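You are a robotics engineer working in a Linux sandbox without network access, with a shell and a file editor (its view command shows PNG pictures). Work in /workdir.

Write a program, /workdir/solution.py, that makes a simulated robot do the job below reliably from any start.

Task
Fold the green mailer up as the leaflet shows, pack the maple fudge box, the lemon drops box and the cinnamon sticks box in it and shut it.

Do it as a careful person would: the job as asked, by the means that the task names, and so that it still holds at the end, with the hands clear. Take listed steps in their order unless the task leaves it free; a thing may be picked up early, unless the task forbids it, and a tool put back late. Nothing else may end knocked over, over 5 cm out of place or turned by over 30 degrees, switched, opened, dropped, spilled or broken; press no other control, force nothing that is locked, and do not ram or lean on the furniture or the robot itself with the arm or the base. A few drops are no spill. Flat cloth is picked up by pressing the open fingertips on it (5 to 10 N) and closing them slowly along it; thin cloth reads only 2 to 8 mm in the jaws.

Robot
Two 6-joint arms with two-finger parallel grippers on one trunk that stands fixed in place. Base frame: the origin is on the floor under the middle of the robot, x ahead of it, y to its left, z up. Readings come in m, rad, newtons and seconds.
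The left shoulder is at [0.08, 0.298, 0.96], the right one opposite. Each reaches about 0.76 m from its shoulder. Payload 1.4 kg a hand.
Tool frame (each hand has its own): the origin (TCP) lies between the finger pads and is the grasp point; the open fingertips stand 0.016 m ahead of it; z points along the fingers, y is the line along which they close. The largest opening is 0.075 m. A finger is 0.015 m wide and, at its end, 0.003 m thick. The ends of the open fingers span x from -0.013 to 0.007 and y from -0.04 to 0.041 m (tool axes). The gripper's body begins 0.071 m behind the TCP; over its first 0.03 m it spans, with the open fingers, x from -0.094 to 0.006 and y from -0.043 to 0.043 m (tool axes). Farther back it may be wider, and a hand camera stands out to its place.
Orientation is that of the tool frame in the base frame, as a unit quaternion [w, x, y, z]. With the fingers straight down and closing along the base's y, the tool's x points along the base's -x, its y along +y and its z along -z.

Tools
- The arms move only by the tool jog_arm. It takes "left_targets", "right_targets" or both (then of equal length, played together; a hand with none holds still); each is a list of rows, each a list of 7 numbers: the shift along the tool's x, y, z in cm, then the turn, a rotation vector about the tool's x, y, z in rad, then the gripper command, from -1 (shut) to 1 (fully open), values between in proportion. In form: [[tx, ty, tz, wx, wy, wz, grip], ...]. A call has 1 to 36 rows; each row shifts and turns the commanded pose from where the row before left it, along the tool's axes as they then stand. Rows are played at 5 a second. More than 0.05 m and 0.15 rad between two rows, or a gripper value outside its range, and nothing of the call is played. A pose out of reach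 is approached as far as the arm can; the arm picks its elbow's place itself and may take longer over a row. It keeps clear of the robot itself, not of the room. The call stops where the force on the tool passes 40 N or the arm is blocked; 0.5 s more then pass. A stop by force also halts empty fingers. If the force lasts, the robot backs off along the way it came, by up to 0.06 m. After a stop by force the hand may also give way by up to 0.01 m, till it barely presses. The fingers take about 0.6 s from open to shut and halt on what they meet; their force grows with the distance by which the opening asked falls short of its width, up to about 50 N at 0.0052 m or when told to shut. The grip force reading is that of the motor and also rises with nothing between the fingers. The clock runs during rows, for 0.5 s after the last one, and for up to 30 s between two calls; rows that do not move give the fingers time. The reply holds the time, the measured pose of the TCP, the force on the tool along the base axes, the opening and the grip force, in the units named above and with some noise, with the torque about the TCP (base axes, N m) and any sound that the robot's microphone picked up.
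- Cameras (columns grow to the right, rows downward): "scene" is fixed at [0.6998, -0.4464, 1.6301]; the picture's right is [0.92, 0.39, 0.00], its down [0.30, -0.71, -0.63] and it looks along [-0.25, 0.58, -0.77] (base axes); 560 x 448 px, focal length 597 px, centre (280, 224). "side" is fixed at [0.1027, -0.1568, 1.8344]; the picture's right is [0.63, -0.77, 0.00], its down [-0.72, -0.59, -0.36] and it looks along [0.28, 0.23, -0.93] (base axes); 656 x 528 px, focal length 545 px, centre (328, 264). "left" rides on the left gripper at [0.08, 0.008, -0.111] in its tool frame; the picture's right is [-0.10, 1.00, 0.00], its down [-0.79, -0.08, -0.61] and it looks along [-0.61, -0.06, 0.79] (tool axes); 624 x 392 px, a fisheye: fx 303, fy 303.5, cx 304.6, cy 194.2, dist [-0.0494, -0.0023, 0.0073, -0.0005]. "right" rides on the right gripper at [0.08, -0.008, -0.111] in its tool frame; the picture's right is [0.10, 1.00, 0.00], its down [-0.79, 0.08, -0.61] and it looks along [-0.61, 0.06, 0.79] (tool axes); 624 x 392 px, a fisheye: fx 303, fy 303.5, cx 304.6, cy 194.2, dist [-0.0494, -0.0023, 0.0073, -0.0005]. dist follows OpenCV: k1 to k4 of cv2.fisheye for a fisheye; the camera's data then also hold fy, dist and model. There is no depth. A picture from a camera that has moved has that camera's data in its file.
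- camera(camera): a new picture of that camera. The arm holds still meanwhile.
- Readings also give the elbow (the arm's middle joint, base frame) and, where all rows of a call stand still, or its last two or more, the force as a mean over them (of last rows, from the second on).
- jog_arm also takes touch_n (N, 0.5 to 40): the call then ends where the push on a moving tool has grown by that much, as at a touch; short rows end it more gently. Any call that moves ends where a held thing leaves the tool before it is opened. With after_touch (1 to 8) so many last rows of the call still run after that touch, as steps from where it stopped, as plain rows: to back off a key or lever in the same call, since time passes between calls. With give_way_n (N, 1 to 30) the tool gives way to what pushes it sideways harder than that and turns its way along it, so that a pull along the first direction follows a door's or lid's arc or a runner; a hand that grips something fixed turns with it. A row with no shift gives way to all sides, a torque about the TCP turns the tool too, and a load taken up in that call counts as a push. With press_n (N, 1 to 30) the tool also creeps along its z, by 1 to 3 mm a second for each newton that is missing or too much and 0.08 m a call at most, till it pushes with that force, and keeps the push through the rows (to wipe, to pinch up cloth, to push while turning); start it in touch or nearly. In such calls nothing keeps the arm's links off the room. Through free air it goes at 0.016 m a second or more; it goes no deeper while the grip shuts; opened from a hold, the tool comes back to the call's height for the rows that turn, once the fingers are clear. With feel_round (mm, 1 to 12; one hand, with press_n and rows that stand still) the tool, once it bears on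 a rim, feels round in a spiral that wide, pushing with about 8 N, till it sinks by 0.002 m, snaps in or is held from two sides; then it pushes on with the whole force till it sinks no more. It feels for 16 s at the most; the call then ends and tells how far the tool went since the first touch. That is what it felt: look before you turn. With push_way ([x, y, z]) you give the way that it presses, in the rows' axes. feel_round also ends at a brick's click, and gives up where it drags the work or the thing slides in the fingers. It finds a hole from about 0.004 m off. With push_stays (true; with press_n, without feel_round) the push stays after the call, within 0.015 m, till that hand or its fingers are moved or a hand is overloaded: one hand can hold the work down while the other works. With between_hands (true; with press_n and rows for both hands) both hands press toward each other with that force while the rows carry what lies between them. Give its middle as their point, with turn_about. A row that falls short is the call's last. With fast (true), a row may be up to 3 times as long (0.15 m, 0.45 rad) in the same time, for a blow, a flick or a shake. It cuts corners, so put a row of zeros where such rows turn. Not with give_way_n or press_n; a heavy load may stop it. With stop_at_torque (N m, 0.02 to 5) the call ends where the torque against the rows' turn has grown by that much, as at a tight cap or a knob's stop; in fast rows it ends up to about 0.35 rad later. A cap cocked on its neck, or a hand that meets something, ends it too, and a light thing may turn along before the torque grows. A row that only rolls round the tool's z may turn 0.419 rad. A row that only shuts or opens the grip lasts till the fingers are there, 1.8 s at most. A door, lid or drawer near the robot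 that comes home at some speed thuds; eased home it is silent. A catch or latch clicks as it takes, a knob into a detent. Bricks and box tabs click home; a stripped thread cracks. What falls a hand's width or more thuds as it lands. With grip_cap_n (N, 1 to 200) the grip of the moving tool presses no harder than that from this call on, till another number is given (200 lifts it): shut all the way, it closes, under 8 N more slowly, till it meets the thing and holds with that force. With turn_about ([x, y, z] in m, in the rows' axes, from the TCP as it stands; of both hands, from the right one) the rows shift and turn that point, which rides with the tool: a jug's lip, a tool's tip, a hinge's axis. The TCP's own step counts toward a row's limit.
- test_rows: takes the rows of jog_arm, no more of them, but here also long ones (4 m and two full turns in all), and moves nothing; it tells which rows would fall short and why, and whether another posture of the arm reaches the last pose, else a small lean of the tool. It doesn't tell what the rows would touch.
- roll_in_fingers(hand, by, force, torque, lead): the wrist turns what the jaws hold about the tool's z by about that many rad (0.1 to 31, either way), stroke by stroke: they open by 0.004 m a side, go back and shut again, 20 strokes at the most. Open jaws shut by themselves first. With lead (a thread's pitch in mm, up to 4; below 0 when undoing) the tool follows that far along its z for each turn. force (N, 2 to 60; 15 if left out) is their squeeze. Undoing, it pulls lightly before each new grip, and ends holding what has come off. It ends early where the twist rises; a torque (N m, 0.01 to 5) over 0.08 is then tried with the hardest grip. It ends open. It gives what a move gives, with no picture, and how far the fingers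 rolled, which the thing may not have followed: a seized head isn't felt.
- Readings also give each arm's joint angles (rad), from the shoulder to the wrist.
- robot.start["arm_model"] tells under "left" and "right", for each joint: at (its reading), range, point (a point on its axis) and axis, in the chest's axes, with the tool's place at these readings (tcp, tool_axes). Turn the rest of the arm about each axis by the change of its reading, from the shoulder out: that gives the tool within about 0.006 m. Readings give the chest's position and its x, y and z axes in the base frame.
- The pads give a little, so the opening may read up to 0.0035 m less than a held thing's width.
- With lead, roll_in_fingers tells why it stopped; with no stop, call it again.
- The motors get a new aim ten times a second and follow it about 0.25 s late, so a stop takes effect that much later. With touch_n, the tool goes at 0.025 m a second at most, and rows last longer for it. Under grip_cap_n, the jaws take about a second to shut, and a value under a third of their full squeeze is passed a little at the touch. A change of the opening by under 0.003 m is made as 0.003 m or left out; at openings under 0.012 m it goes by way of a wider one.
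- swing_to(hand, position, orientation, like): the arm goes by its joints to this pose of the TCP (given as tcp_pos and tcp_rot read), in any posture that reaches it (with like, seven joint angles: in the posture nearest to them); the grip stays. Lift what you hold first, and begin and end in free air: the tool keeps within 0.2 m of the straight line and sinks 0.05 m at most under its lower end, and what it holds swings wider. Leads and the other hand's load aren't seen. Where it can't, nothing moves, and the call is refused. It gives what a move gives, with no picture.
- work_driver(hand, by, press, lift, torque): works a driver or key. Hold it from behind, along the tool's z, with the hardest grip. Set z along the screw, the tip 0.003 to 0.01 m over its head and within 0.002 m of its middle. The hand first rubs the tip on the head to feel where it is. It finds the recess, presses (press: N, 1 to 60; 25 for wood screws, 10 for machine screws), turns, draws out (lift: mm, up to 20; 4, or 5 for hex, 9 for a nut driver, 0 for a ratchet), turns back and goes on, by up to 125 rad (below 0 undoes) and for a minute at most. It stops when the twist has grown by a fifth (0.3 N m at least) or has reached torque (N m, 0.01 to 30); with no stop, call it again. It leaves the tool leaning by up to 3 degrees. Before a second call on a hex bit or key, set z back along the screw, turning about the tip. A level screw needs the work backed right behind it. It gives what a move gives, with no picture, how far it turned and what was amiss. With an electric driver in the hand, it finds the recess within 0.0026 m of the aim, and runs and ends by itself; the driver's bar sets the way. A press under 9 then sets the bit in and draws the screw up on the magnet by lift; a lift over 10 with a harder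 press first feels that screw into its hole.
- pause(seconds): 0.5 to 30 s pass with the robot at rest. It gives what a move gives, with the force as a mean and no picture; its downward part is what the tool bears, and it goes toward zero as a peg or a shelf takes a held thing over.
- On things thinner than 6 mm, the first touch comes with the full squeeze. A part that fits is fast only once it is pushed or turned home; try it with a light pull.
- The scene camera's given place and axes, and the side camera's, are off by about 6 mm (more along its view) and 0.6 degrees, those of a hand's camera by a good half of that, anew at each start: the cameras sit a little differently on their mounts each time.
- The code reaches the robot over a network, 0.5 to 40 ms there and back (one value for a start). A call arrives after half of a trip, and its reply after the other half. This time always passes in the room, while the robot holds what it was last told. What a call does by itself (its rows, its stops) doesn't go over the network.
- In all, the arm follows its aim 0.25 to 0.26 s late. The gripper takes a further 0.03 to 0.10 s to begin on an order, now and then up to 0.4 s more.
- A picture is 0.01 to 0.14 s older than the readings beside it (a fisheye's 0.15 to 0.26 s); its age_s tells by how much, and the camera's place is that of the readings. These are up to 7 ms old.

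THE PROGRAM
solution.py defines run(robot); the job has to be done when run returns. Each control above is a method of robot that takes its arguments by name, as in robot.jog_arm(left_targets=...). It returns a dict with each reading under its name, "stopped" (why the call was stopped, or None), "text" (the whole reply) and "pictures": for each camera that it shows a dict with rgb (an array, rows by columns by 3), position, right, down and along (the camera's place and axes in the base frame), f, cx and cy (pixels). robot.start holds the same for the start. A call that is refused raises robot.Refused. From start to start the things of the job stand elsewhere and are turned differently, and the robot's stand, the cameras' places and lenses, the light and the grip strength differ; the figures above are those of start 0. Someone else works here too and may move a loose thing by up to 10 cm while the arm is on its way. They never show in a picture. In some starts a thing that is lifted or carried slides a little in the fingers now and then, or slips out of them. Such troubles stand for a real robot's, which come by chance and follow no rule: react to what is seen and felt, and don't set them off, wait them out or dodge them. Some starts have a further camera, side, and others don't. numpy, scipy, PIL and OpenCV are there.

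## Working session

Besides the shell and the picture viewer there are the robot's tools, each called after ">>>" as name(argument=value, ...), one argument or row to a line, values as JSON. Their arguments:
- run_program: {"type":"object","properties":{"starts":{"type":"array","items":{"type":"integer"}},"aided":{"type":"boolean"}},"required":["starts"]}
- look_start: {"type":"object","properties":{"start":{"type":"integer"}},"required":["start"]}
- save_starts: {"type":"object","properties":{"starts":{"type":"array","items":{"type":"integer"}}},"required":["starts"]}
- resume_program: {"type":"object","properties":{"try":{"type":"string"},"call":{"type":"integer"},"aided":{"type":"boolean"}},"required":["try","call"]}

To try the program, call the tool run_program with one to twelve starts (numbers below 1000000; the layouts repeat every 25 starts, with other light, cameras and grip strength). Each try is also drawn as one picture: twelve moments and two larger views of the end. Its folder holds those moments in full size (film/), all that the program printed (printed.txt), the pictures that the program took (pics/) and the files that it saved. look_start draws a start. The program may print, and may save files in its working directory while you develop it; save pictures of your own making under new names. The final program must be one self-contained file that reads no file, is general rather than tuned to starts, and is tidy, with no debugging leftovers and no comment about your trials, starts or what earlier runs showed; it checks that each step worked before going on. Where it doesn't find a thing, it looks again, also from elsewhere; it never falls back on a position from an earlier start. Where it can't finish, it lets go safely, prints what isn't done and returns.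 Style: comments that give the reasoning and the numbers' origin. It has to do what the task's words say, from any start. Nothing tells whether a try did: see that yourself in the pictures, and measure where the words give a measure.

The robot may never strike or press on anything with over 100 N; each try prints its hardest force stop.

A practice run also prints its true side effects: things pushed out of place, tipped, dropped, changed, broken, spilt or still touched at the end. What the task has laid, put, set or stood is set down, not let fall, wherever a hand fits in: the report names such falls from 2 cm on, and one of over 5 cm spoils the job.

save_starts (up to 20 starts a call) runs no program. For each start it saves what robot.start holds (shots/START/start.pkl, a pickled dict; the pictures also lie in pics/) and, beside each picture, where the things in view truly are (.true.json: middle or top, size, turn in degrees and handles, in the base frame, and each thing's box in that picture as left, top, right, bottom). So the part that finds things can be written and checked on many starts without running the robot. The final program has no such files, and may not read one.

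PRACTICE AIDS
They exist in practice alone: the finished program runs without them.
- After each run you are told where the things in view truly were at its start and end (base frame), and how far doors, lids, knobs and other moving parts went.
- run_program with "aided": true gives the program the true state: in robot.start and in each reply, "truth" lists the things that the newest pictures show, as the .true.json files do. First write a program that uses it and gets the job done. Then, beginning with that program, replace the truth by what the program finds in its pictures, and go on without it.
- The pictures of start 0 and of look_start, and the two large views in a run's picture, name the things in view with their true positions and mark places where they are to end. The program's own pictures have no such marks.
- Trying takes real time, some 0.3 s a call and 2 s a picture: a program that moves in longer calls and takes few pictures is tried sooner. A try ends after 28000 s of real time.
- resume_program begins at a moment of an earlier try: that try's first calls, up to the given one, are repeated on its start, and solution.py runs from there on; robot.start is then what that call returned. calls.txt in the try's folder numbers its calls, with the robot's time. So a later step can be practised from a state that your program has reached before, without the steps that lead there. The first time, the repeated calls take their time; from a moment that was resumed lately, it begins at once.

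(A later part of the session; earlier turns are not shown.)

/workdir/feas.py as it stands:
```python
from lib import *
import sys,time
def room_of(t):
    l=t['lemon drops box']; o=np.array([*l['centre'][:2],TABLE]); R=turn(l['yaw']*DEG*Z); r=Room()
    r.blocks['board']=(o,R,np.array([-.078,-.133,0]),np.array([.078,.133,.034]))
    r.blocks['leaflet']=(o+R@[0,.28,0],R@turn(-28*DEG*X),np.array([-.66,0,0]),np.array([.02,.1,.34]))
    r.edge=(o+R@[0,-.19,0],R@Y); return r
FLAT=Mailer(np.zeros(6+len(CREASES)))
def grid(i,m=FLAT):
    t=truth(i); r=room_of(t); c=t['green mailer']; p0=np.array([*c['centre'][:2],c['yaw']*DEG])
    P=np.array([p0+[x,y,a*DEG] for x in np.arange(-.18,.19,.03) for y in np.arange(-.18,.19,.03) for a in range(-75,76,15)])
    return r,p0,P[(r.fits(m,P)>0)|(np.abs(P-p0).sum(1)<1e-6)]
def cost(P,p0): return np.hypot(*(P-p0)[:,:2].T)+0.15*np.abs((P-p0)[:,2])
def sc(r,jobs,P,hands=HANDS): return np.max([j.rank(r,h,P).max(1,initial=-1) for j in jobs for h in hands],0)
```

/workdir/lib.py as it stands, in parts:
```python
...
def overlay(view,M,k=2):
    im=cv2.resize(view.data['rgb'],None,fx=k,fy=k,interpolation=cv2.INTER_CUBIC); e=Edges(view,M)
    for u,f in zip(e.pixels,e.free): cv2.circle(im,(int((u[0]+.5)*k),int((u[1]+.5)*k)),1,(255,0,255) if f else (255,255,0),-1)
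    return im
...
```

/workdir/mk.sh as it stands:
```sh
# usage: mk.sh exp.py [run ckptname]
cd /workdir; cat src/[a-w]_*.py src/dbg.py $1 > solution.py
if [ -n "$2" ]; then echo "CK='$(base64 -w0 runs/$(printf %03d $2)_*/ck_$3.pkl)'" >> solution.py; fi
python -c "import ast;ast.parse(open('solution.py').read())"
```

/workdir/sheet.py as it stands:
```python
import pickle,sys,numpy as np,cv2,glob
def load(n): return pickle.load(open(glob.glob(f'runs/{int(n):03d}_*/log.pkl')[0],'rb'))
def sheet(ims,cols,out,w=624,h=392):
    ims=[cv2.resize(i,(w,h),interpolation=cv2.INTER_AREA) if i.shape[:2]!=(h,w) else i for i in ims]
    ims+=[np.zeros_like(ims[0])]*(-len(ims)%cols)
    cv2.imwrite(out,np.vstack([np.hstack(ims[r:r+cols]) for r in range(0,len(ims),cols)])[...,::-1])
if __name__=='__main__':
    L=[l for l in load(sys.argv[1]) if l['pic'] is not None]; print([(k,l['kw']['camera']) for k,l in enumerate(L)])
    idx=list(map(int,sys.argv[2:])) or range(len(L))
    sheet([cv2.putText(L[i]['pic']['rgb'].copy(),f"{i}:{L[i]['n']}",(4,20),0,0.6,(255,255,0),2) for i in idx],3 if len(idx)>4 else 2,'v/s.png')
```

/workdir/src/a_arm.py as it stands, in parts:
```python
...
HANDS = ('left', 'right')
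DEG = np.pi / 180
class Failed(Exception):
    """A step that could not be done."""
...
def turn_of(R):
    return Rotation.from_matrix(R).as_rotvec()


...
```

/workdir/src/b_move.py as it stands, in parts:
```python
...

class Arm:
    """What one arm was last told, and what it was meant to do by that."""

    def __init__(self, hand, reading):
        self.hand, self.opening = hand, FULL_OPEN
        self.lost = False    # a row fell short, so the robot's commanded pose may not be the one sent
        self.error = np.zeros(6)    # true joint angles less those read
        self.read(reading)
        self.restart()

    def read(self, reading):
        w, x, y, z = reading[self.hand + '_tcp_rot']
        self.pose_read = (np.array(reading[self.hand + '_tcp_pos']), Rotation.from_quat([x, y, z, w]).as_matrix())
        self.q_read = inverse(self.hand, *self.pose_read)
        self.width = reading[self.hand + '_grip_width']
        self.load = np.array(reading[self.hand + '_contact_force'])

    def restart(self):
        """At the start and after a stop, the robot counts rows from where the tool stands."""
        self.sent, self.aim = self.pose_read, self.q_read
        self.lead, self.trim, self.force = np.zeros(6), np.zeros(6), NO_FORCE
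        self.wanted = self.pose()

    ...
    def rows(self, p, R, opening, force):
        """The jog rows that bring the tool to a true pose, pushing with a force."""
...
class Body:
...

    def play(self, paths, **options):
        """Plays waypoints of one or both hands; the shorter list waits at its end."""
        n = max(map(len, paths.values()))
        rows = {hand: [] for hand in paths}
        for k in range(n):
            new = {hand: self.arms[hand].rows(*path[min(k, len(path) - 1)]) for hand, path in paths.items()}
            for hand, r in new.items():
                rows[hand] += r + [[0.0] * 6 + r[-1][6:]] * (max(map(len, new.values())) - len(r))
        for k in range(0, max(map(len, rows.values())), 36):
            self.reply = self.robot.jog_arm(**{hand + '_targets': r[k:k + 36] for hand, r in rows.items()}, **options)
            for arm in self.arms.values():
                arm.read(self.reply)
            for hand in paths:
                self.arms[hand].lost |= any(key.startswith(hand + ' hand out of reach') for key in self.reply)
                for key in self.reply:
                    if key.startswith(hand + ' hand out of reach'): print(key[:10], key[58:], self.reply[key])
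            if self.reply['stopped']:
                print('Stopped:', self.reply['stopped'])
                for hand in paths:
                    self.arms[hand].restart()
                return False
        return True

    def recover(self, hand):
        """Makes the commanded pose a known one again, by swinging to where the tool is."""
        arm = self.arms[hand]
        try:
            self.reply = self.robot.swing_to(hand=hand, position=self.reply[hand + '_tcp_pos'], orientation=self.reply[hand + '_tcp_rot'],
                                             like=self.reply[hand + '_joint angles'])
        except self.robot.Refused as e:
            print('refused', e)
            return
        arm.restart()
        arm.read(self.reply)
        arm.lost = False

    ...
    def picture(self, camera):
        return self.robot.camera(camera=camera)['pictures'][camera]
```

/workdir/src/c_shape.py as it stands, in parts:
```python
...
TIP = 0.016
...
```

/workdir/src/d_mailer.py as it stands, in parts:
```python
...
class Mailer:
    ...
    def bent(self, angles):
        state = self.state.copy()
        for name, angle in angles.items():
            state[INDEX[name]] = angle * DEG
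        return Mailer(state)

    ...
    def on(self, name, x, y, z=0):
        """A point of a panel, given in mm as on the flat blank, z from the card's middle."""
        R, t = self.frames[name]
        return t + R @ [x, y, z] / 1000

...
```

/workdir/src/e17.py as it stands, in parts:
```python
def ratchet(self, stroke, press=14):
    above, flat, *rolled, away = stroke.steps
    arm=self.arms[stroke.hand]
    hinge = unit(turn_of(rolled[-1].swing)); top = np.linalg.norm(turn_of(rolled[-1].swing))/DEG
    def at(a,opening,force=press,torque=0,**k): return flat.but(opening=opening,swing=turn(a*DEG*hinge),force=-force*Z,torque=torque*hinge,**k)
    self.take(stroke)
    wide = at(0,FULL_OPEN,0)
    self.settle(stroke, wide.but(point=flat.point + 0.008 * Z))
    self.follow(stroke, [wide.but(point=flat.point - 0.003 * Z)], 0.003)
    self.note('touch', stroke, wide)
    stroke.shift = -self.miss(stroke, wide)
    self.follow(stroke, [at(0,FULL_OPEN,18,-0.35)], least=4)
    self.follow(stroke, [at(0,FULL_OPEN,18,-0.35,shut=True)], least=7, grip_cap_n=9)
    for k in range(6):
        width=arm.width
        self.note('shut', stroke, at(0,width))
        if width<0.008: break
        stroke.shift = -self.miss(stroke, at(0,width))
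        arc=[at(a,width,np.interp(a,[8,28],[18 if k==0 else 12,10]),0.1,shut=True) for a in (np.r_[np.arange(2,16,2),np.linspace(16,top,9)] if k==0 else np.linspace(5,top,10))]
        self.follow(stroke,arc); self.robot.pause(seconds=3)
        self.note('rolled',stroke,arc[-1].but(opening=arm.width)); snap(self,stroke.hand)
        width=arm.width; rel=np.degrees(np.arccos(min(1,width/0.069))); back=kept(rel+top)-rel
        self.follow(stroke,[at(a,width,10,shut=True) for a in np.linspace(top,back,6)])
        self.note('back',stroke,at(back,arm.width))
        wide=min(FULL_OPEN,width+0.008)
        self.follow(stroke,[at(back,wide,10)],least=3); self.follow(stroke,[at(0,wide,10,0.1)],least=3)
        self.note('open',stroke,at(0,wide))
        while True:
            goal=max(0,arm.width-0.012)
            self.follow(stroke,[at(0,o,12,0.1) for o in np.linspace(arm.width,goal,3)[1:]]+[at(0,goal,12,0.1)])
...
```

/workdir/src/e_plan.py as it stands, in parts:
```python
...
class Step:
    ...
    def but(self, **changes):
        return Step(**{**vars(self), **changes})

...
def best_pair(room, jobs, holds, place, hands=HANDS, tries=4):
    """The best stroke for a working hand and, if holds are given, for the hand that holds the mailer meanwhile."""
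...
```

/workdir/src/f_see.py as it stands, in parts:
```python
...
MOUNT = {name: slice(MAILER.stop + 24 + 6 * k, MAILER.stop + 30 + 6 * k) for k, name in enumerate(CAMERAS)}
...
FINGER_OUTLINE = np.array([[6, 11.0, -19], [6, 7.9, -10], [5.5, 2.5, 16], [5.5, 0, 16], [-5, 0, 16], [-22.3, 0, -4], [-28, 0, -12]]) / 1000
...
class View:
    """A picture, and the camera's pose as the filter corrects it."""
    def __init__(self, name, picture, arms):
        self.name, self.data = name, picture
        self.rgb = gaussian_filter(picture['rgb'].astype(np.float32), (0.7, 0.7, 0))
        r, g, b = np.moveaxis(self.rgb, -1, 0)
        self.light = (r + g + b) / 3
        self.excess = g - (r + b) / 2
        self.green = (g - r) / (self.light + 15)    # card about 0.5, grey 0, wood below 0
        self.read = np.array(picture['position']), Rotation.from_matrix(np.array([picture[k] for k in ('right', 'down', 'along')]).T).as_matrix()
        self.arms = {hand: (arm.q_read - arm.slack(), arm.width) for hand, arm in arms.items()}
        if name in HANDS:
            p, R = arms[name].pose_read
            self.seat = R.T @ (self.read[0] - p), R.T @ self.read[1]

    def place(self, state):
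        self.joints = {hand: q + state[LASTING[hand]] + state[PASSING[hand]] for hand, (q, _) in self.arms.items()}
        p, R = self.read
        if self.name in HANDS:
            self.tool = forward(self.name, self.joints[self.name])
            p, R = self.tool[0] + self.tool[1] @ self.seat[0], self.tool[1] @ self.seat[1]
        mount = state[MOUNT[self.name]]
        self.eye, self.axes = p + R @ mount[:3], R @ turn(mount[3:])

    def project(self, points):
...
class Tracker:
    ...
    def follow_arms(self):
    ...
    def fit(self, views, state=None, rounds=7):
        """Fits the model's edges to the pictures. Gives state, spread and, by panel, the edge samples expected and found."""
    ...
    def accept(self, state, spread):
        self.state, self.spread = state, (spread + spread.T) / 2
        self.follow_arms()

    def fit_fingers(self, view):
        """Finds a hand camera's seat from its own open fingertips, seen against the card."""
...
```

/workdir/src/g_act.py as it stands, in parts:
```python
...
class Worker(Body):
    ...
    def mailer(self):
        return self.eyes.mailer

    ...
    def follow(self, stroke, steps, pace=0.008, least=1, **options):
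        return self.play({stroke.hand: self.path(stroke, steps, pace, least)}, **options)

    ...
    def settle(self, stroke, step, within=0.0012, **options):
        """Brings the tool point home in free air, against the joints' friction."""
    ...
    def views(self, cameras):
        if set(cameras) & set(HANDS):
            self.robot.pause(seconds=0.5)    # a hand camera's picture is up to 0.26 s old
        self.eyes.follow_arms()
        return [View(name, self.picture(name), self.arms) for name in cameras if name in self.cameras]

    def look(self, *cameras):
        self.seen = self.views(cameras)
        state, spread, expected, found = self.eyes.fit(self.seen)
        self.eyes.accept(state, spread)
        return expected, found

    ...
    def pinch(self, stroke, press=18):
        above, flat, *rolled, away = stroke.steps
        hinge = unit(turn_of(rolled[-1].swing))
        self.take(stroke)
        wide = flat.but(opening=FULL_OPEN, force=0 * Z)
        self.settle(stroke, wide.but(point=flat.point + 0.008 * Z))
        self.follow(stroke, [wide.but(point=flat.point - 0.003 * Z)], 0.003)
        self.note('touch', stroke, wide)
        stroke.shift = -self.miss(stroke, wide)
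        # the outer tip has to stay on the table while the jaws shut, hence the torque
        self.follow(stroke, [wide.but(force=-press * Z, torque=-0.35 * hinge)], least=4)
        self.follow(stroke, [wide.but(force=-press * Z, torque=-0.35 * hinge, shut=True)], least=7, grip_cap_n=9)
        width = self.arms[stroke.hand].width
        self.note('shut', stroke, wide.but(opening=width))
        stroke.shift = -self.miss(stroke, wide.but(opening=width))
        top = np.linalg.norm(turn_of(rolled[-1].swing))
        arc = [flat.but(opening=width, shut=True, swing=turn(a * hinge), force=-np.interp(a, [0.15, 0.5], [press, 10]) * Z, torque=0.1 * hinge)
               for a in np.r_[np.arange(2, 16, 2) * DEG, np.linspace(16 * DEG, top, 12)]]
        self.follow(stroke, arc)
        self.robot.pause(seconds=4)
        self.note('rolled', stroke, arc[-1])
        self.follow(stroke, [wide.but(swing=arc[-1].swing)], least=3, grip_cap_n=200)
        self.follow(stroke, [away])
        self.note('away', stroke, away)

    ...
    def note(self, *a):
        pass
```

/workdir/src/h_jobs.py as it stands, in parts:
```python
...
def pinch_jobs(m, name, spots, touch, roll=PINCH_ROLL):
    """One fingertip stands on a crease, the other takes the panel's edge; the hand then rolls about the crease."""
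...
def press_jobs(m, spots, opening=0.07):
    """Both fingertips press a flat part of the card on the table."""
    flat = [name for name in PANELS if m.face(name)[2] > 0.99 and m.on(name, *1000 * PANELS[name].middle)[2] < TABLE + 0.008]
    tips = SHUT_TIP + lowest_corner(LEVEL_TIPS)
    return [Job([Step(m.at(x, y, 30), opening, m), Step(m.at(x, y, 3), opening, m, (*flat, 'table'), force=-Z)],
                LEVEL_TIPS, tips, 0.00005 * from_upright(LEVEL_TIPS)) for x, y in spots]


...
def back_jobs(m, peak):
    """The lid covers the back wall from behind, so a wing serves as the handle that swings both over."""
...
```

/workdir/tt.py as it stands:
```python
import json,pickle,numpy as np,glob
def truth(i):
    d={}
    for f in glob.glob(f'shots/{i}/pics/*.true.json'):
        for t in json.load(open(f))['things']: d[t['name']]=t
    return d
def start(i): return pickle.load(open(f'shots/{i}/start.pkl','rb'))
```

View /workdir/v/s.png

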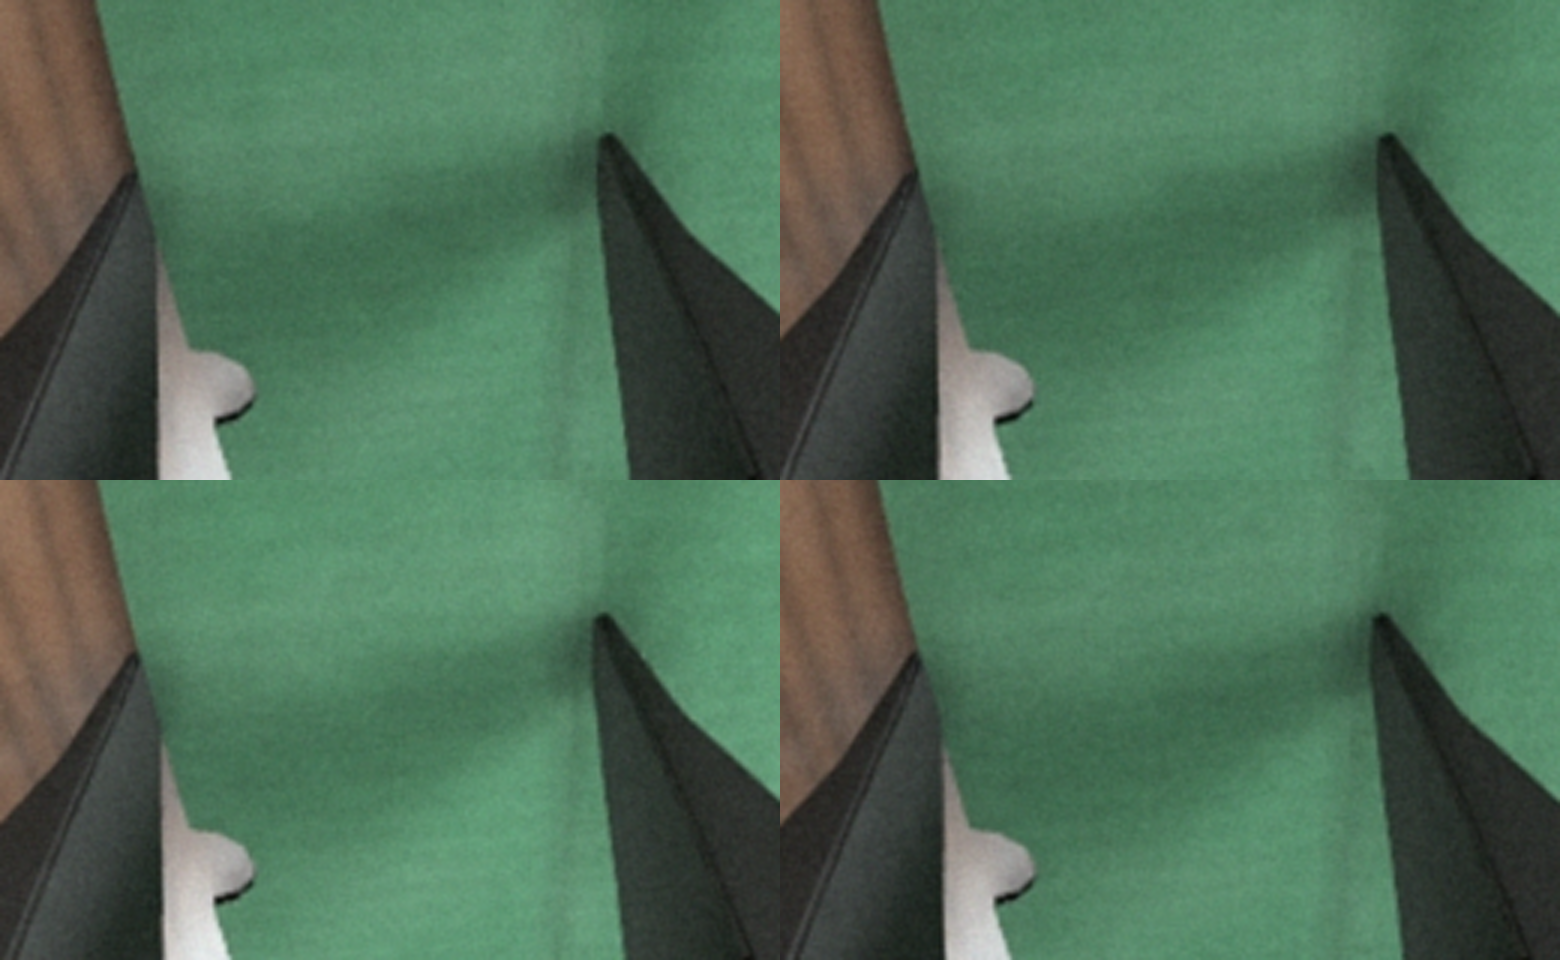

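```bash
cd /workdir; cat > t1.py <<'EOF'
from lib import *
import pickle
d=pickle.load(open('runs/028_start8/ck_cal.pkl','rb'))
L=[l for l in load(29) if l['pic'] is not None]
arms={h:Arm(h,L[0]['r']) for h in HANDS}
T=Tracker(arms); T.__dict__.update(d['eyes'])
ims=[]
for l in L:
    for a in arms.values(): a.read(l['r'])
    T.follow_arms(); v=View('left',l['pic'],arms)
    st,sp,e,f=T.fit([v]); T.accept(st,sp); v.place(st); m=T.mailer; p,R=v.tool[:2]; o=arms['left'].width
    tips=[m.axes.T@(p+R@[0,s*o/2,TIP]-m.origin)*1000 for s in(1,-1)]
    print(l['n'],e.sum(),f.sum(),round(T.left,2),np.round(tips,1).tolist(),(arms['left'].error*1000).round(1),(arms['left'].q_read*1000).round(0))
    im=overlay(v,m,3)
    for s in(1,-1):
        u=v.project(p+((FINGER_OUTLINE+o/2*Y)*[1,s,1])@R.T); cv2.polylines(im,[((u+.5)*3).astype(np.int32)],False,(255,0,0),1)
    u=v.project(np.array([m.on('floor',x,-56.6,1.5) for x in range(-90,91,10)])); cv2.polylines(im,[((u+.5)*3).astype(np.int32)],False,(255,255,0),1)
    ims.append(im[330:810,540:1320])
sheet(ims[:2],2,'v/s.png',780,480)
EOF
python t1.py
```

```text
27 64 62 0.27 [[-48.0, -58.2, 29.6], [-48.7, -133.2, 26.4]] [-21 -17.5 22.8 -13.2 11.1 -50.5] [-591 460 2057 629 32 -112]
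31 36 35 0.34 [[-46.4, -56.1, 4.1], [-45.3, -131.1, 1.0]] [-24 -19.3 22.9 -13.3 9.8 -54.1] [-578 540 2065 544 31 -94]
33 36 36 0.18 [[-46.0, -56.9, 3.1], [-44.6, -131.7, 0.8]] [-23.9 -22.1 22.5 -15.2 13.4 -54.2] [-574 542 2068 539 17 -94]
36 33 33 0.28 [[-46.3, -57.7, 3.0], [-44.9, -130.9, 0.9]] [-24 -23.1 23.6 -15 14.3 -54.9] [-573 542 2069 538 15 -93]
40 33 33 0.21 [[-46.6, -58.0, 3.1], [-45.3, -130.9, 0.8]] [-24.1 -23.6 24.4 -14.9 14.5 -55.5] [-574 542 2069 539 17 -92]
```

View /workdir/v/s.png

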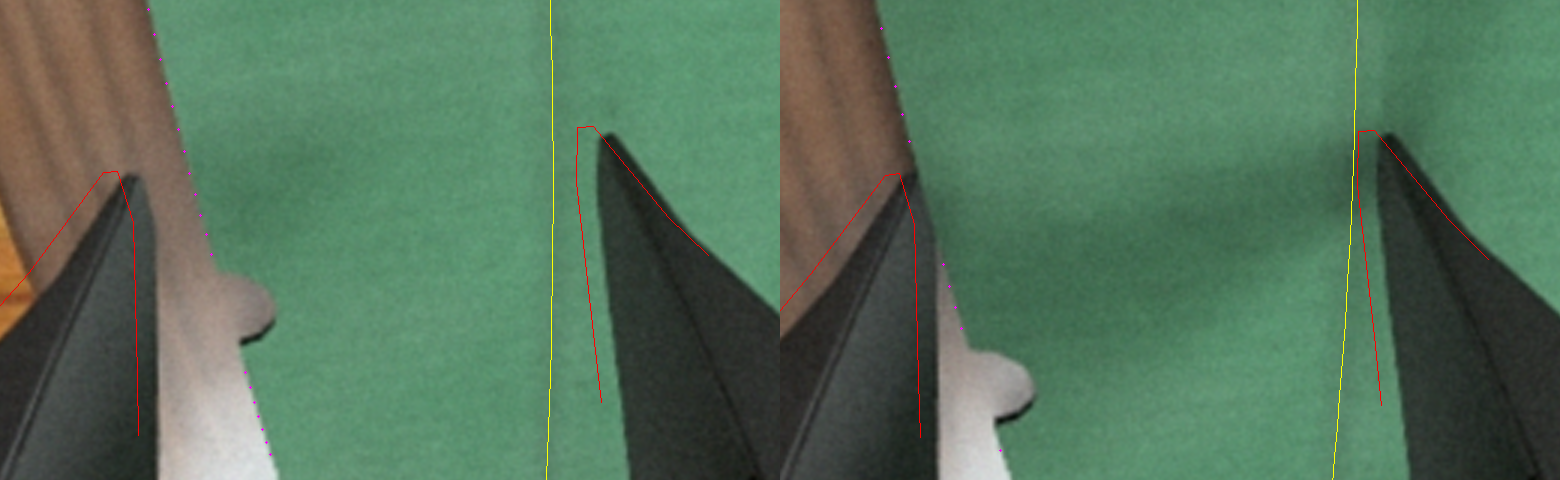

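```bash
cd /workdir; cat > t1.py <<'EOF'
from lib import *
import pickle
d=pickle.load(open('runs/028_start8/ck_cal.pkl','rb'))
L=[l for l in load(28) if l['pic'] is not None]
arms={h:Arm(h,L[0]['r']) for h in HANDS}
T=Tracker(arms); print(d['eyes']['state'][MOUNT['left']]*1000,np.sqrt(np.diag(d['eyes']['spread']))[MOUNT['left']]*1000)
ims=[]
def show(v,st):
    v.place(st); p,R=v.tool[:2]; o=arms[v.name].width
    im=cv2.resize(v.data['rgb'],None,fx=3,fy=3,interpolation=cv2.INTER_CUBIC)
    for s in(1,-1):
        u=v.project(p+((FINGER_OUTLINE+o/2*Y)*[1,s,1])@R.T); cv2.polylines(im,[((u+.5)*3).astype(np.int32)],False,(255,0,0),1)
    ims.append(im[330:810,540:1320])
for i in (2,3,4,8):
    l=L[i]
    for a in arms.values(): a.read(l['r'])
    v=View('left',l['pic'],arms); print(i,v.seat[0]*1000,turn_of(v.seat[1])*1000,arms['left'].width)
    if i==2:
        print(T.fit_fingers(v),T.state[MOUNT['left']]*1000,np.sqrt(np.diag(T.spread))[MOUNT['left']]*1000,T.finger_left); show(v,T.state)
    if i in(2,8): show(v,d['eyes']['state'])
    if i==8: show(v,T.state)
sheet(ims,2,'v/s.png',780,480)
EOF
python t1.py
```

```text
[4.31 -2.581 3.731 -4.498 -1.349 6.149] [0.8477 0.7704 0.4801 5.291 5.424 3.576]
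2 [80.67 7.208 -111.2] [-496.1 -548.2 1600] 0.0751
True [1.588 -2.502 2.653 -2.1 0.6754 1.981] [0.901 0.8347 0.4648 5.736 5.805 3.285] [1.159 0.2171 -0.3722 0.07839 -0.06876 0.6097 0.8273 -0.04939 -0.2459 0.241 -0.2057 0.423]
3 [80.52 7.75 -111.1] [-496.4 -548.4 1600] 0.0751
4 [80.21 7.347 -111.3] [-497.3 -548 1600] 0.0751
8 [79.94 8.095 -111.3] [-496.4 -546.5 1599] 0.0751
```

View /workdir/v/s.png

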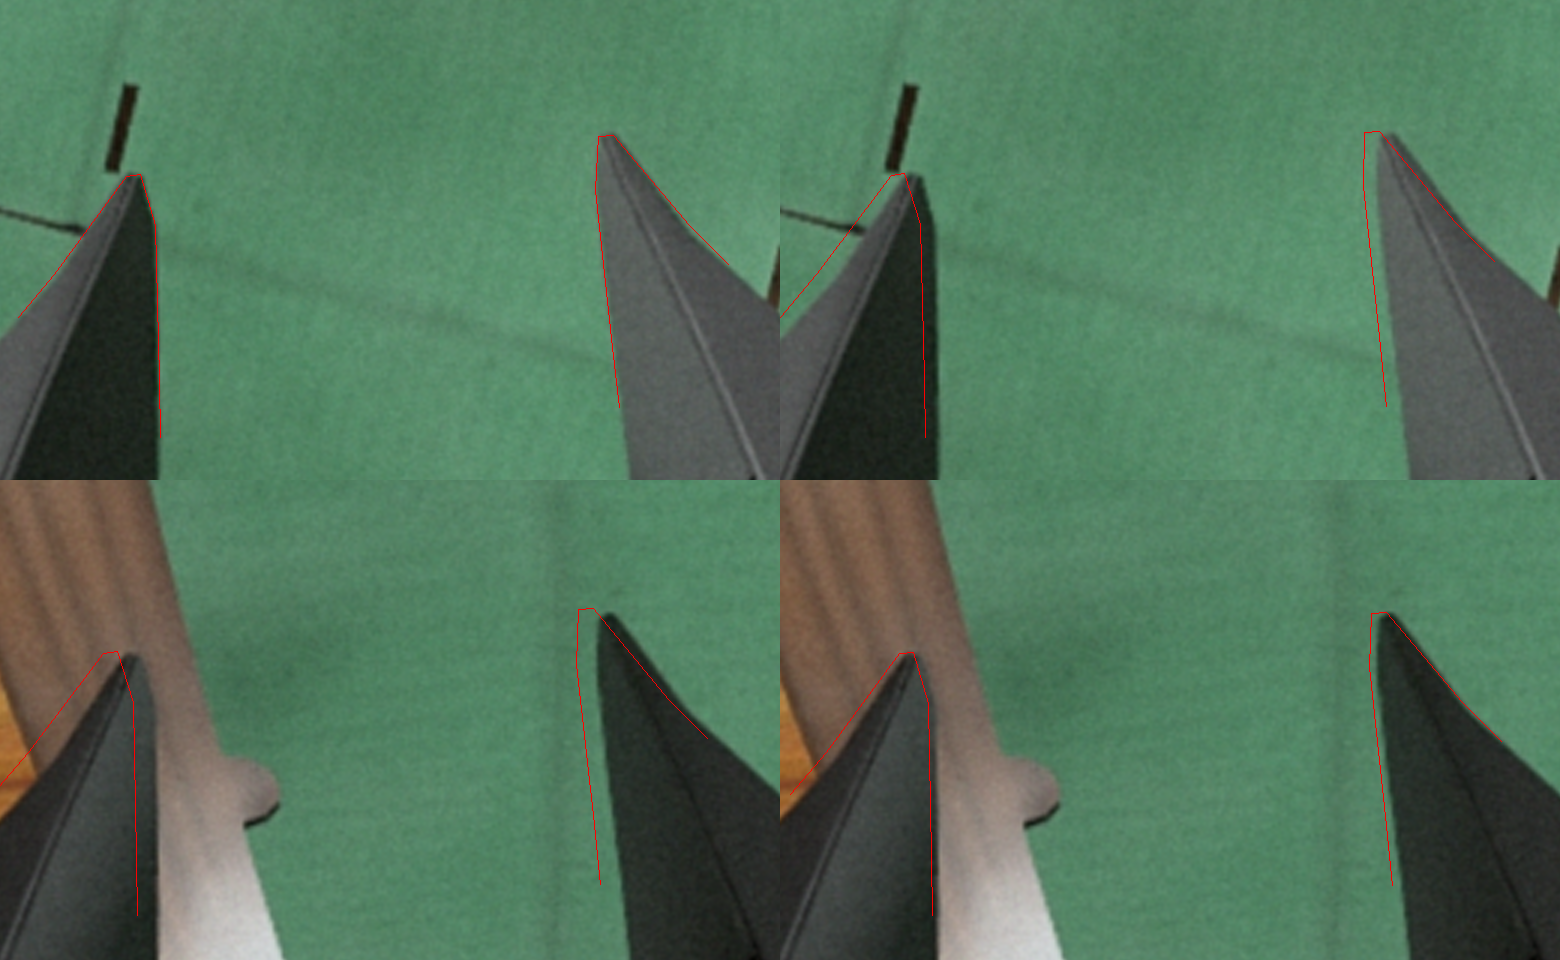

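```bash
cd /workdir; python - <<'EOF'
from lib import *
L=load(29)
for l in L[2:6]:
    print(l['call'],l['r']['clock'],l['r']['left_tcp_pos'],l['r']['left_tcp_rot'],l['r']['left_joint angles'])
    if l['pic']: print({k:v for k,v in l['pic'].items() if k!='rgb'})
print(L[3]['r'].keys())
for run in (27,28,29):
  for h in HANDS:
    S=[]
    for l in load(run):
        if l['pic'] is not None and l['kw']['camera']==h:
            arms={h:Arm(h,l['r']) for h in HANDS}; v=View(h,l['pic'],arms); S.append(np.r_[v.seat[0],turn_of(v.seat[1])]*1000)
    if S: print(run,h,np.mean(S,0),np.std(S,0))
EOF
```

```text
camera 54.6 [0.3019, 0.1501, 0.7931] [0.002, 0.344, 0.939, 0.016] [0.59, 0.459, 0.0, 2.059, 0.627, 1.602, -0.112]
{'position': array([0.2445, 0.2048, 0.9051]), 'right': array([0.7171, 0.6963, 0.0312]), 'down': array([0.5414, -0.5845, 0.6044]), 'along': array([0.4391, -0.4165, -0.7961]), 'f': 303.0, 'cx': 304.6, 'cy': 194.2, 'fy': 303.5, 'dist': array([-0.0494, -0.0023, 0.0073, -0.0005]), 'model': 'fisheye', 'age_s': 0.22}
jog_arm 56.2 [0.3072, 0.1486, 0.7765] [0.006, 0.337, 0.941, 0.014] [0.583, 0.511, 0.0, 2.059, 0.565, 1.602, -0.105]
jog_arm 57.1 [0.3058, 0.151, 0.7733] [0.002, 0.33, 0.944, 0.016] [0.578, 0.522, 0.0, 2.061, 0.564, 1.602, -0.094]
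jog_arm 58.4 [0.3054, 0.151, 0.7668] [0.0, 0.33, 0.944, 0.016] [0.578, 0.539, 0.0, 2.066, 0.545, 1.602, -0.094]
dict_keys(['stopped', 'clock', 'left_tcp_pos', 'left_tcp_rot', 'left_contact_force', 'left_torque', 'left_grip_width', 'left_grip_force', 'left_joint angles', 'left_elbow', 'right_tcp_pos', 'right_tcp_rot', 'right_contact_force', 'right_torque', 'right_grip_width', 'right_grip_force', 'right_joint angles', 'right_elbow', "left joints allow a turn about the tool's z of", 'chest position', 'chest axes'])
27 left [80.45 7.915 -111.5 -498 -547.3 1601] [0.2163 0.1269 0.143 0.5935 0.4999 0.3423]
27 right [80.31 -8.183 -110.3 -534.5 -483.4 1416] [0.2194 0.2376 0.1401 0.4618 0.04966 0.4494]
28 left [80.22 7.695 -111.2 -496.6 -547.7 1600] [0.291 0.3287 0.1172 0.7025 0.646 0.8866]
28 right [80.02 -7.558 -110.2 -533.5 -483.6 1414] [0.157 0.101 0.1337 0.357 1.548 0.6423]
29 left [80.1 8.223 -111.1 -497.2 -547 1601] [0.1498 0.1851 0.07245 0.368 0.7525 0.5966]
```

```bash
cd /workdir; python - <<'EOF'
import re
def sub(f,a,b,n=1):
    s=open(f).read(); assert s.count(a)>=1,(f,a); open(f,'w').write(s.replace(a,b) if n==0 else s.replace(a,b,n))
f='src/b_move.py'
sub(f,"""        self.read(reading)
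        self.restart()

    def read(""","""        self.read(reading)
        self.restart()
        if hand in reading['pictures']:
            (p, R), (eye, axes) = self.pose_read, camera_pose(reading['pictures'][hand])
            self.seat = R.T @ (eye - p), R.T @ axes    # of the hand's camera

    def read(""")
sub(f,"class Arm:","""def camera_pose(picture):
    axes = np.array([picture[k] for k in ('right', 'down', 'along')]).T
    return np.array(picture['position']), Rotation.from_matrix(axes).as_matrix()


class Arm:""")
sub(f,"""    def play(self, paths""","""    def call(self, control, **arguments):
        self.reply = getattr(self.robot, control)(**arguments)
        for arm in self.arms.values():
            arm.read(self.reply)
        return self.reply

    def wait(self, seconds):
        self.call('pause', seconds=seconds)

    def play(self, paths""")
sub(f,"""            self.reply = self.robot.jog_arm(**{hand + '_targets': r[k:k + 36] for hand, r in rows.items()}, **options)
            for arm in self.arms.values():
                arm.read(self.reply)
""","""            self.call('jog_arm', **{hand + '_targets': r[k:k + 36] for hand, r in rows.items()}, **options)
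""")
sub(f,"""            self.reply = self.robot.swing_to(hand=hand, position=self.reply[hand + '_tcp_pos'], orientation=self.reply[hand + '_tcp_rot'],
                                             like=self.reply[hand + '_joint angles'])""","""            self.call('swing_to', hand=hand, position=self.reply[hand + '_tcp_pos'], orientation=self.reply[hand + '_tcp_rot'],
                      like=self.reply[hand + '_joint angles'])""")
sub(f,"""        arm.restart()
        arm.read(self.reply)
""","""        arm.restart()
""")
sub(f,"""        return self.robot.camera(camera=camera)['pictures'][camera]""","""        return self.call('camera', camera=camera)['pictures'][camera]""")
f='src/f_see.py'
sub(f,"""        self.read = np.array(picture['position']), Rotation.from_matrix(np.array([picture[k] for k in ('right', 'down', 'along')]).T).as_matrix()
""","""        self.read = arms[name].seat if name in HANDS else camera_pose(picture)
""")
sub(f,"""        if name in HANDS:
            p, R = arms[name].pose_read
            self.seat = R.T @ (self.read[0] - p), R.T @ self.read[1]
""","")
sub(f,"p, R = self.tool[0] + self.tool[1] @ self.seat[0], self.tool[1] @ self.seat[1]","p, R = self.tool[0] + self.tool[1] @ p, self.tool[1] @ R")
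f='src/g_act.py'
sub(f,"self.robot.pause(seconds=0.5) ","self.wait(0.5) ")
sub(f,"self.robot.pause(seconds=4)","self.wait(4)",0)
f='src/e17.py'
sub(f,"self.robot.pause(seconds=3)","self.wait(3)")
sub(f,"-55.5","-57",0)
sub(f,"""    self.follow(stroke, [wide.but(point=flat.point - 0.003 * Z)], 0.003)
""","""    self.look(stroke.hand); stroke.place=self.mailer.place; self.note('hover',stroke,wide)
    self.settle(stroke, wide.but(point=flat.point + 0.008 * Z))
    self.follow(stroke, [wide.but(point=flat.point - 0.003 * Z)], 0.003)
    self.note('touch', stroke, wide); self.look(stroke.hand); stroke.place=self.mailer.place
""")
sub(f,"        width=arm.width; rel=","        if arm.width<width-0.03 and k==0: raise Failed('slipped')\n        width=arm.width; rel=")
EOF
sed -i "s/if hand in reading\['pictures'\]:/if hand in reading.get('pictures', ()):/" src/b_move.py; sh mk.sh src/e17.py
```

```text
(no output)
```

>>> run_program(
  starts=[8],
  aided=true,
)

```text
start 8: the program crashed; ended at 10 s after 3 calls; force stops 0; side effects: none; picture: runs/030_start8/film.png
truly, at the start (base frame, m): green mailer middle [0.401, 0.186, 0.751], turned -44.0 degrees; maple fudge box middle [0.581, -0.098, 0.774], turned -45.0 degrees; green mailer inside top [0.404, 0.189, 0.753], turned -44.0 degrees; lemon drops box middle [0.643, -0.035, 0.774], turned -45.0 degrees; cinnamon sticks box middle [0.706, 0.027, 0.774], turned -45.0 degrees; green mailer left outer wall middle [0.308, 0.275, 0.751], turned to -0.0 degrees (shut 90.0, open 0.0); green mailer left front ear middle [0.255, 0.2, 0.751], turned to -0.0 degrees (shut 90.0, open 0.0); green mailer left wall top middle [0.279, 0.302, 0.751], turned to 0.0 degrees (shut 90.0, open 0.0);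 green mailer left inner wall middle [0.252, 0.328, 0.751], turned to 0.0 degrees (shut 90.0, open 0.0); green mailer left back ear middle [0.38, 0.331, 0.751], turned to 0.0 degrees (shut 90.0, open 0.0); green mailer front wall middle [0.338, 0.12, 0.751], turned to 0.0 degrees (shut 90.0, open 0.0); green mailer back wall middle [0.465, 0.253, 0.751], turned to -0.0 degrees (shut 90.0, open 0.0); green mailer right front ear middle [0.422, 0.041, 0.751], turned to -0.0 degrees (shut 90.0, open 0.0); green mailer left lid wing middle [0.448, 0.393, 0.751], turned to 0.0 degrees (shut 90.0, open 0.0); green mailer right outer wall middle [0.495, 0.097, 0.751], turned to -0.0 degrees (shut 90.0, open 0.0); green mailer lid middle [0.527, 0.318, 0.751], turned to -0.0 degrees (shut 90.0, open 0.0)
truly, at the end (base frame, m): green mailer middle [0.401, 0.186, 0.751], turned -44.0 degrees; maple fudge box middle [0.581, -0.098, 0.774], turned -45.0 degrees; green mailer inside top [0.404, 0.189, 0.753], turned -44.0 degrees; lemon drops box middle [0.643, -0.035, 0.774], turned -45.0 degrees; cinnamon sticks box middle [0.706, 0.027, 0.774], turned -45.0 degrees; green mailer left inner wall middle [0.252, 0.328, 0.751], turned to 0.0 degrees (shut 90.0, open 0.0); green mailer left wall top middle [0.279, 0.302, 0.751], turned to 0.0 degrees (shut 90.0, open 0.0); green mailer left back ear middle [0.38, 0.331, 0.751], turned to 0.0 degrees (shut 90.0, open 0.0); green mailer left outer wall middle [0.308, 0.275, 0.751], turned to -0.0 degrees (shut 90.0, open 0.0); green mailer left lid wing middle [0.448, 0.393, 0.751], turned to 0.0 degrees (shut 90.0, open 0.0); green mailer left front ear middle [0.255, 0.2, 0.751], turned to -0.0 degrees (shut 90.0, open 0.0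)
truly, parts that move: green mailer left outer wall turns from 90 (shut) to 0 (open) degrees: -0 at the start, -0 to -0 on the way, -0 at the end; green mailer left front ear turns from 90 (shut) to 0 (open) degrees: -0 at the start, -0 to -0 on the way, -0 at the end; green mailer left wall top turns from 90 (shut) to 0 (open) degrees: 0 at the start, 0 to 0 on the way, 0 at the end; green mailer left inner wall turns from 90 (shut) to 0 (open) degrees: 0 at the start, 0 to 0 on the way, 0 at the end; green mailer left back ear turns from 90 (shut) to 0 (open) degrees: 0 at the start, 0 to 0 on the way, 0 at the end; green mailer front wall turns from 90 (shut) to 0 (open) degrees: 0 at the start, 0 to 0 on the way, 0 at the end; green mailer back wall turns from 90 (shut) to 0 (open) degrees: -0 at the start, -0 to -0 on the way, -0 at the end; green mailer right front ear turns from 90 (shut) to 0 (open) degrees: -0 at the start, -0 to -0 on the way, -0 at the end
Traceback (most recent call last):
  File "solution.py", line 1416, in run
    try: main(w)
         ~~~~^^^
  File "solution.py", line 1457, in main
    calib(w); ckpt(w,'cal')
    ~~~~~^^^
  File "solution.py", line 1374, in calib
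    w.look('scene','side')
    ~~~~~~^^^^^^^^^^^^^^^^
  File "solution.py", line 1059, in look
    self.seen = self.views(cameras)
                ~~~~~~~~~~^^^^^^^^^
  File "solution.py", line 1056, in views
    return [View(name, self.picture(name), self.arms) for name in cameras if name in self.cameras]
                       ~~~~~~~~~~~~^^^^^^
  File "solution.py", line 249, in picture
    return self.call('camera', camera=camera)['pictures'][camera]
           ~~~~~~~~~^^^^^^^^^^^^^^^^^^^^^^^^^
  File "solution.py", line 206, in call
    arm.read(self.reply)
    ~~~~~~~~^^^^^^^^^^^^
  File "solution.py", line 145, in read
    w, x, y, z = reading[self.hand + '_tcp_rot']
                 ~~~~~~~^^^^^^^^^^^^^^^^^^^^^^^^
KeyError: 'left_tcp_rot'
```

```bash
cd /workdir; cat > ed.py <<'EOF'
def sub(f,a,b,n=1):
    f='/workdir/src/'+f if '/' not in f else f
    s=open(f).read(); assert s.count(a)>=1,(f,a); open(f,'w').write(s.replace(a,b) if n==0 else s.replace(a,b,n))
def cut(f,a,b,new):
    "replace from the start of a up to (not including) b; b=None: to the end"
    f='/workdir/src/'+f if '/' not in f else f
    s=open(f).read(); i=s.index(a); j=len(s) if b is None else s.index(b,i+1); open(f,'w').write(s[:i]+new+s[j:])
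EOF
python - <<'EOF'
from ed import *
sub('b_move.py',"self.call('camera', camera=camera)","self.robot.camera(camera=camera)")
EOF
sh mk.sh src/e17.py
```

```text
(no output)
```

>>> run_program(
  starts=[8],
  aided=true,
)

```text
start 8: the program ran to its end; ended at 109 s after 66 calls; force stops 0; side effects: gift mailer is still touched; gift mailer front is still touched; picture: runs/031_start8/film.png
truly, at the start (base frame, m): green mailer middle [0.401, 0.186, 0.751], turned -44.0 degrees; maple fudge box middle [0.581, -0.098, 0.774], turned -45.0 degrees; green mailer inside top [0.404, 0.189, 0.753], turned -44.0 degrees; lemon drops box middle [0.643, -0.035, 0.774], turned -45.0 degrees; cinnamon sticks box middle [0.706, 0.027, 0.774], turned -45.0 degrees; green mailer left outer wall middle [0.308, 0.275, 0.751], turned to -0.0 degrees (shut 90.0, open 0.0); green mailer left front ear middle [0.255, 0.2, 0.751], turned to -0.0 degrees (shut 90.0, open 0.0); green mailer left wall top middle [0.279, 0.302, 0.751], turned to 0.0 degrees (shut 90.0, open 0.0); green mailer left inner wall middle [0.252, 0.328, 0.751], turned to 0.0 degrees (shut 90.0, open 0.0); green mailer left back ear middle [0.38, 0.331, 0.751], turned to 0.0 degrees (shut 90.0, open 0.0); green mailer front wall middle [0.338, 0.12, 0.751], turned to 0.0 degrees (shut 90.0, open 0.0); green mailer back wall middle [0.465, 0.253, 0.751], turned to -0.0 degrees (shut 90.0, open 0.0); green mailer right front ear middle [0.422, 0.041, 0.751], turned to -0.0 degrees (shut 90.0, open 0.0); green mailer left lid wing middle [0.448, 0.393, 0.751], turned to 0.0 degrees (shut 90.0, open 0.0); green mailer right outer wall middle [0.495, 0.097, 0.751], turned to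 -0.0 degrees (shut 90.0, open 0.0); green mailer lid middle [0.527, 0.318, 0.751], turned to -0.0 degrees (shut 90.0, open 0.0)
truly, at the end (base frame, m): green mailer middle [0.394, 0.178, 0.751], turned -44.0 degrees; maple fudge box middle [0.581, -0.098, 0.774], turned -45.0 degrees; green mailer inside top [0.397, 0.181, 0.753], turned -44.0 degrees; lemon drops box middle [0.643, -0.035, 0.774], turned -45.0 degrees; cinnamon sticks box middle [0.706, 0.027, 0.774], turned -45.0 degrees; green mailer front wall middle [0.353, 0.136, 0.787], turned to 86.4 degrees (shut 90.0, open 0.0); green mailer left front ear middle [0.27, 0.215, 0.786], turned to 0.0 degrees (shut 90.0, open 0.0); green mailer left outer wall middle [0.301, 0.267, 0.752], turned to 0.1 degrees (shut 90.0, open 0.0); green mailer left wall top middle [0.273, 0.294, 0.752], turned to -0.0 degrees (shut 90.0, open 0.0); green mailer back wall middle [0.458, 0.245, 0.752], turned to -0.0 degrees (shut 90.0, open 0.0); green mailer right front ear middle [0.437, 0.056, 0.786], turned to 0.0 degrees (shut 90.0, open 0.0); green mailer left back ear middle [0.373, 0.323, 0.752], turned to 0.0 degrees (shut 90.0, open 0.0); green mailer left inner wall middle [0.245, 0.321, 0.752], turned to -0.0 degrees (shut 90.0, open 0.0); green mailer right outer wall middle [0.487, 0.089, 0.752], turned to 0.1 degrees (shut 90.0, open 0.0); green mailer right back ear middle [0.54, 0.164, 0.752], turned to 0.0 degrees (shut 90.0, open 0.0); green mailer right wall top middle [0.515, 0.062, 0.752], turned to -0.1 degrees (shut 90.0, open 0.0)
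truly, parts that move: green mailer left outer wall turns from 90 (shut) to 0 (open) degrees: -0 at the start, -0 to 0.1 on the way, 0.1 at the end; green mailer left front ear turns from 90 (shut) to 0 (open) degrees: -0 at the start, -0 to -0 on the way, 0 at the end; green mailer left wall top turns from 90 (shut) to 0 (open) degrees: 0 at the start, 0 to 0 on the way, -0 at the end; green mailer left inner wall turns from 90 (shut) to 0 (open) degrees: 0 at the start, 0 to 0 on the way, -0 at the end; green mailer left back ear turns from 90 (shut) to 0 (open) degrees: 0 at the start, 0 to 0 on the way, 0 at the end; green mailer front wall turns from 90 (shut) to 0 (open) degrees: 0 at the start, 0 to 86.4 on the way, 86.4 at the end; green mailer back wall turns from 90 (shut) to 0 (open) degrees: -0 at the start, -0.2 to -0 on the way, -0 at the end; green mailer right front ear turns from 90 (shut) to 0 (open) degrees: -0 at the start, -0 to -0 on the way, 0 at the end
left True 140 140 0.1870903556914616
left 38 38 0.2002832464346006 [-11.34 -11.82 14.61 -15.7 16.62 -64.24]
left 121 121 0.20350723185967223 [-13.51 -7.379 8.221 -14.39 22.34 -68.13]
right True 152 152 0.20152269707746484
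right 96 95 0.27457049152173685 [-23.14 37.88 -41.24 77.64 -1.27 33.42]
right 118 116 0.30970025302248694 [-15.77 39.66 -48.32 73.44 6.326 11.1]
 n 24 pose err [-0.7 0.2] -0.2 {}
CKPT cal call 24
pick 12.0 [6, 6] ('left', array([0, 0.04, -1]), array([-1, 0, 0]), array([-45, -57]))
   settle [-2 1.5 -2.8]
   settle [1.7 -0.2 1.1]
   settle [0.2 -0.8 1.6]
   settle [2.2 -0.6 1]
   settle [-0.8 0.7 -1]
34 hover: off [-1.7 -0.9 9.1] rot [0 0 1] w 75.1 F [-5 0 1] trim [ 1  5 -7  5  1  5]  moved [1 0 0] 
   settle [0.9 -0.7 -1.1]
   settle [1.2 -1 -0.1]
   settle [-2.1 0.4 0]
   settle [-2.6 1.9 0.4]
   settle [-1.3 1.6 0.7]
40 touch: off [-1.4 -1.7 0.2] rot [0 0 -1] w 75.1 F [0 0 4] trim [ 1 -1  4  6 -2 -4]  moved [1 0 0] 
42 touch: off [0 -1 -0.1] rot [0 0 -1] w 74.8 F [1 0 6] trim [ 1 -1  4  6 -2 -4]  moved [1 0 0] 
44 shut: off [0 -4.7 -0.9] rot [0 0 -1] w 67.2 F [3 2 20] trim [ 1 -1  4  6 -2 -4]  moved [0 -2 0] 
46 rolled: off [1.2 -1.2 -0.2] rot [1 0 0] w 67.0 F [-3 -2 13] trim [ 1 -1  4  6 -2 -4] front=50 moved [0 -2 0] 
48 back: off [1 -5.6 0.5] rot [0 -1 0] w 67.0 F [4 1 9] trim [ 1 -1  4  6 -2 -4] front=18 moved [0 -2 0] 
50 open: off [1 -6 -0.2] rot [-1 0 -1] w 75.1 F [3 2 9] trim [ 1 -1  4  6 -2 -4] front=18 moved [0 -2 0] 
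    close 63 63.7 1.6 front=18
    close 52 62.9 10.1 front=19
52 shut: off [1.4 -7.1 -0.5] rot [-1 0 0] w 62.9 F [-3 -5 14] trim [ 1 -1  4  6 -2 -4] front=19 moved [1 -4 0] 
54 rolled: off [1.8 -2.3 0.6] rot [1 0 -1] w 62.4 F [-4 -2 13] trim [ 1 -1  4  6 -2 -4] front=68 moved [1 -4 0] 
56 back: off [1.1 -7.4 1.3] rot [-1 0 -1] w 62.4 F [5 3 9] trim [ 1 -1  4  6 -2 -4] front=33 moved [1 -4 0] 
58 open: off [1.9 -4.5 -0.4] rot [0 0 -1] w 69.9 F [5 5 8] trim [ 1 -1  4  6 -2 -4] front=32 moved [1 -4 0] 
    close 58 59.4 0.0 front=32
    close 47 46.2 1.5 front=45
    close 34 33.2 2.3 front=58
    close 21 20.8 2.0 front=69
    close 9 5.7 2.5 front=82
    close 0 2.7 12.2 front=86
64 shut: off [3.8 -8.5 -1.5] rot [0 0 0] w 2.7 F [-3 -4 11] trim [ 1 -1  4  6 -2 -4] front=86 moved [1 -10 0] 
CKPT ratchet call 66
```

```bash
cd /workdir
cat > t1.py <<'EOF'
from feas import *
BT=('back ear L','back ear R','wing L','wing R','outer L','outer R','table','back')
m=FLAT.bent({'front':88}); t0=time.time()
pin=pinch_jobs(m,'back',[(-108,55),(108,55)],BT)
m2=m.bent({'back':18,'back ear R':4}); wing=back_jobs(m2,145); holds=press_jobs(m2,[(-200,0),(200,0),(-140,0),(140,0)])
print([len(j.options) for j in pin+wing+holds],time.time()-t0)
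r,p0,P=grid(8,m); print(len(P),p0)
a=sc(r,pin,P); b=sc(r,wing,P); print((a>0).sum(),(b>0).sum(),time.time()-t0)
ok=np.flatnonzero((a>0.004)&(b>0.004)); ok=ok[np.argsort(cost(P[ok],p0))]
for k in ok[:12]:
    s,S,H=best_pair(r,wing,holds,P[k]); print(P[k][:2].round(3),round(P[k][2]/DEG),round(a[k]*1000,1),round(b[k]*1000,1),round(s*1000,1),S and S.hand,round(time.time()-t0))
EOF
python t1.py
```

```text
[6, 6, 12, 14, 12, 14, 181, 181, 119, 117] 0.7154834270477295
233 [0.401 0.186 -0.7679]
188 60 2.7795748710632324
[0.371 0.186] -89 8.7 10.5 9.7 right 4
[0.371 0.216] -89 8.7 10.5 9.4 right 5
[0.341 0.186] -89 8.7 10.5 10.5 right 5
[0.341 0.156] -89 8.7 10.5 10.5 right 6
[0.371 0.246] -89 8.7 10.5 9.4 right 7
[0.341 0.216] -89 8.7 10.5 9.7 right 9
[0.281 0.216] -74 8.7 12.0 7.1 right 9
[0.341 0.246] -89 8.7 12.0 9.4 right 11
[0.311 0.186] -89 8.7 10.5 10.5 right 12
[0.311 0.216] -89 8.7 12.0 10.5 right 14
[0.371 0.246] -104 8.7 10.5 8.3 right 17
[0.341 0.216] -104 8.7 10.5 9.4 right 19
```

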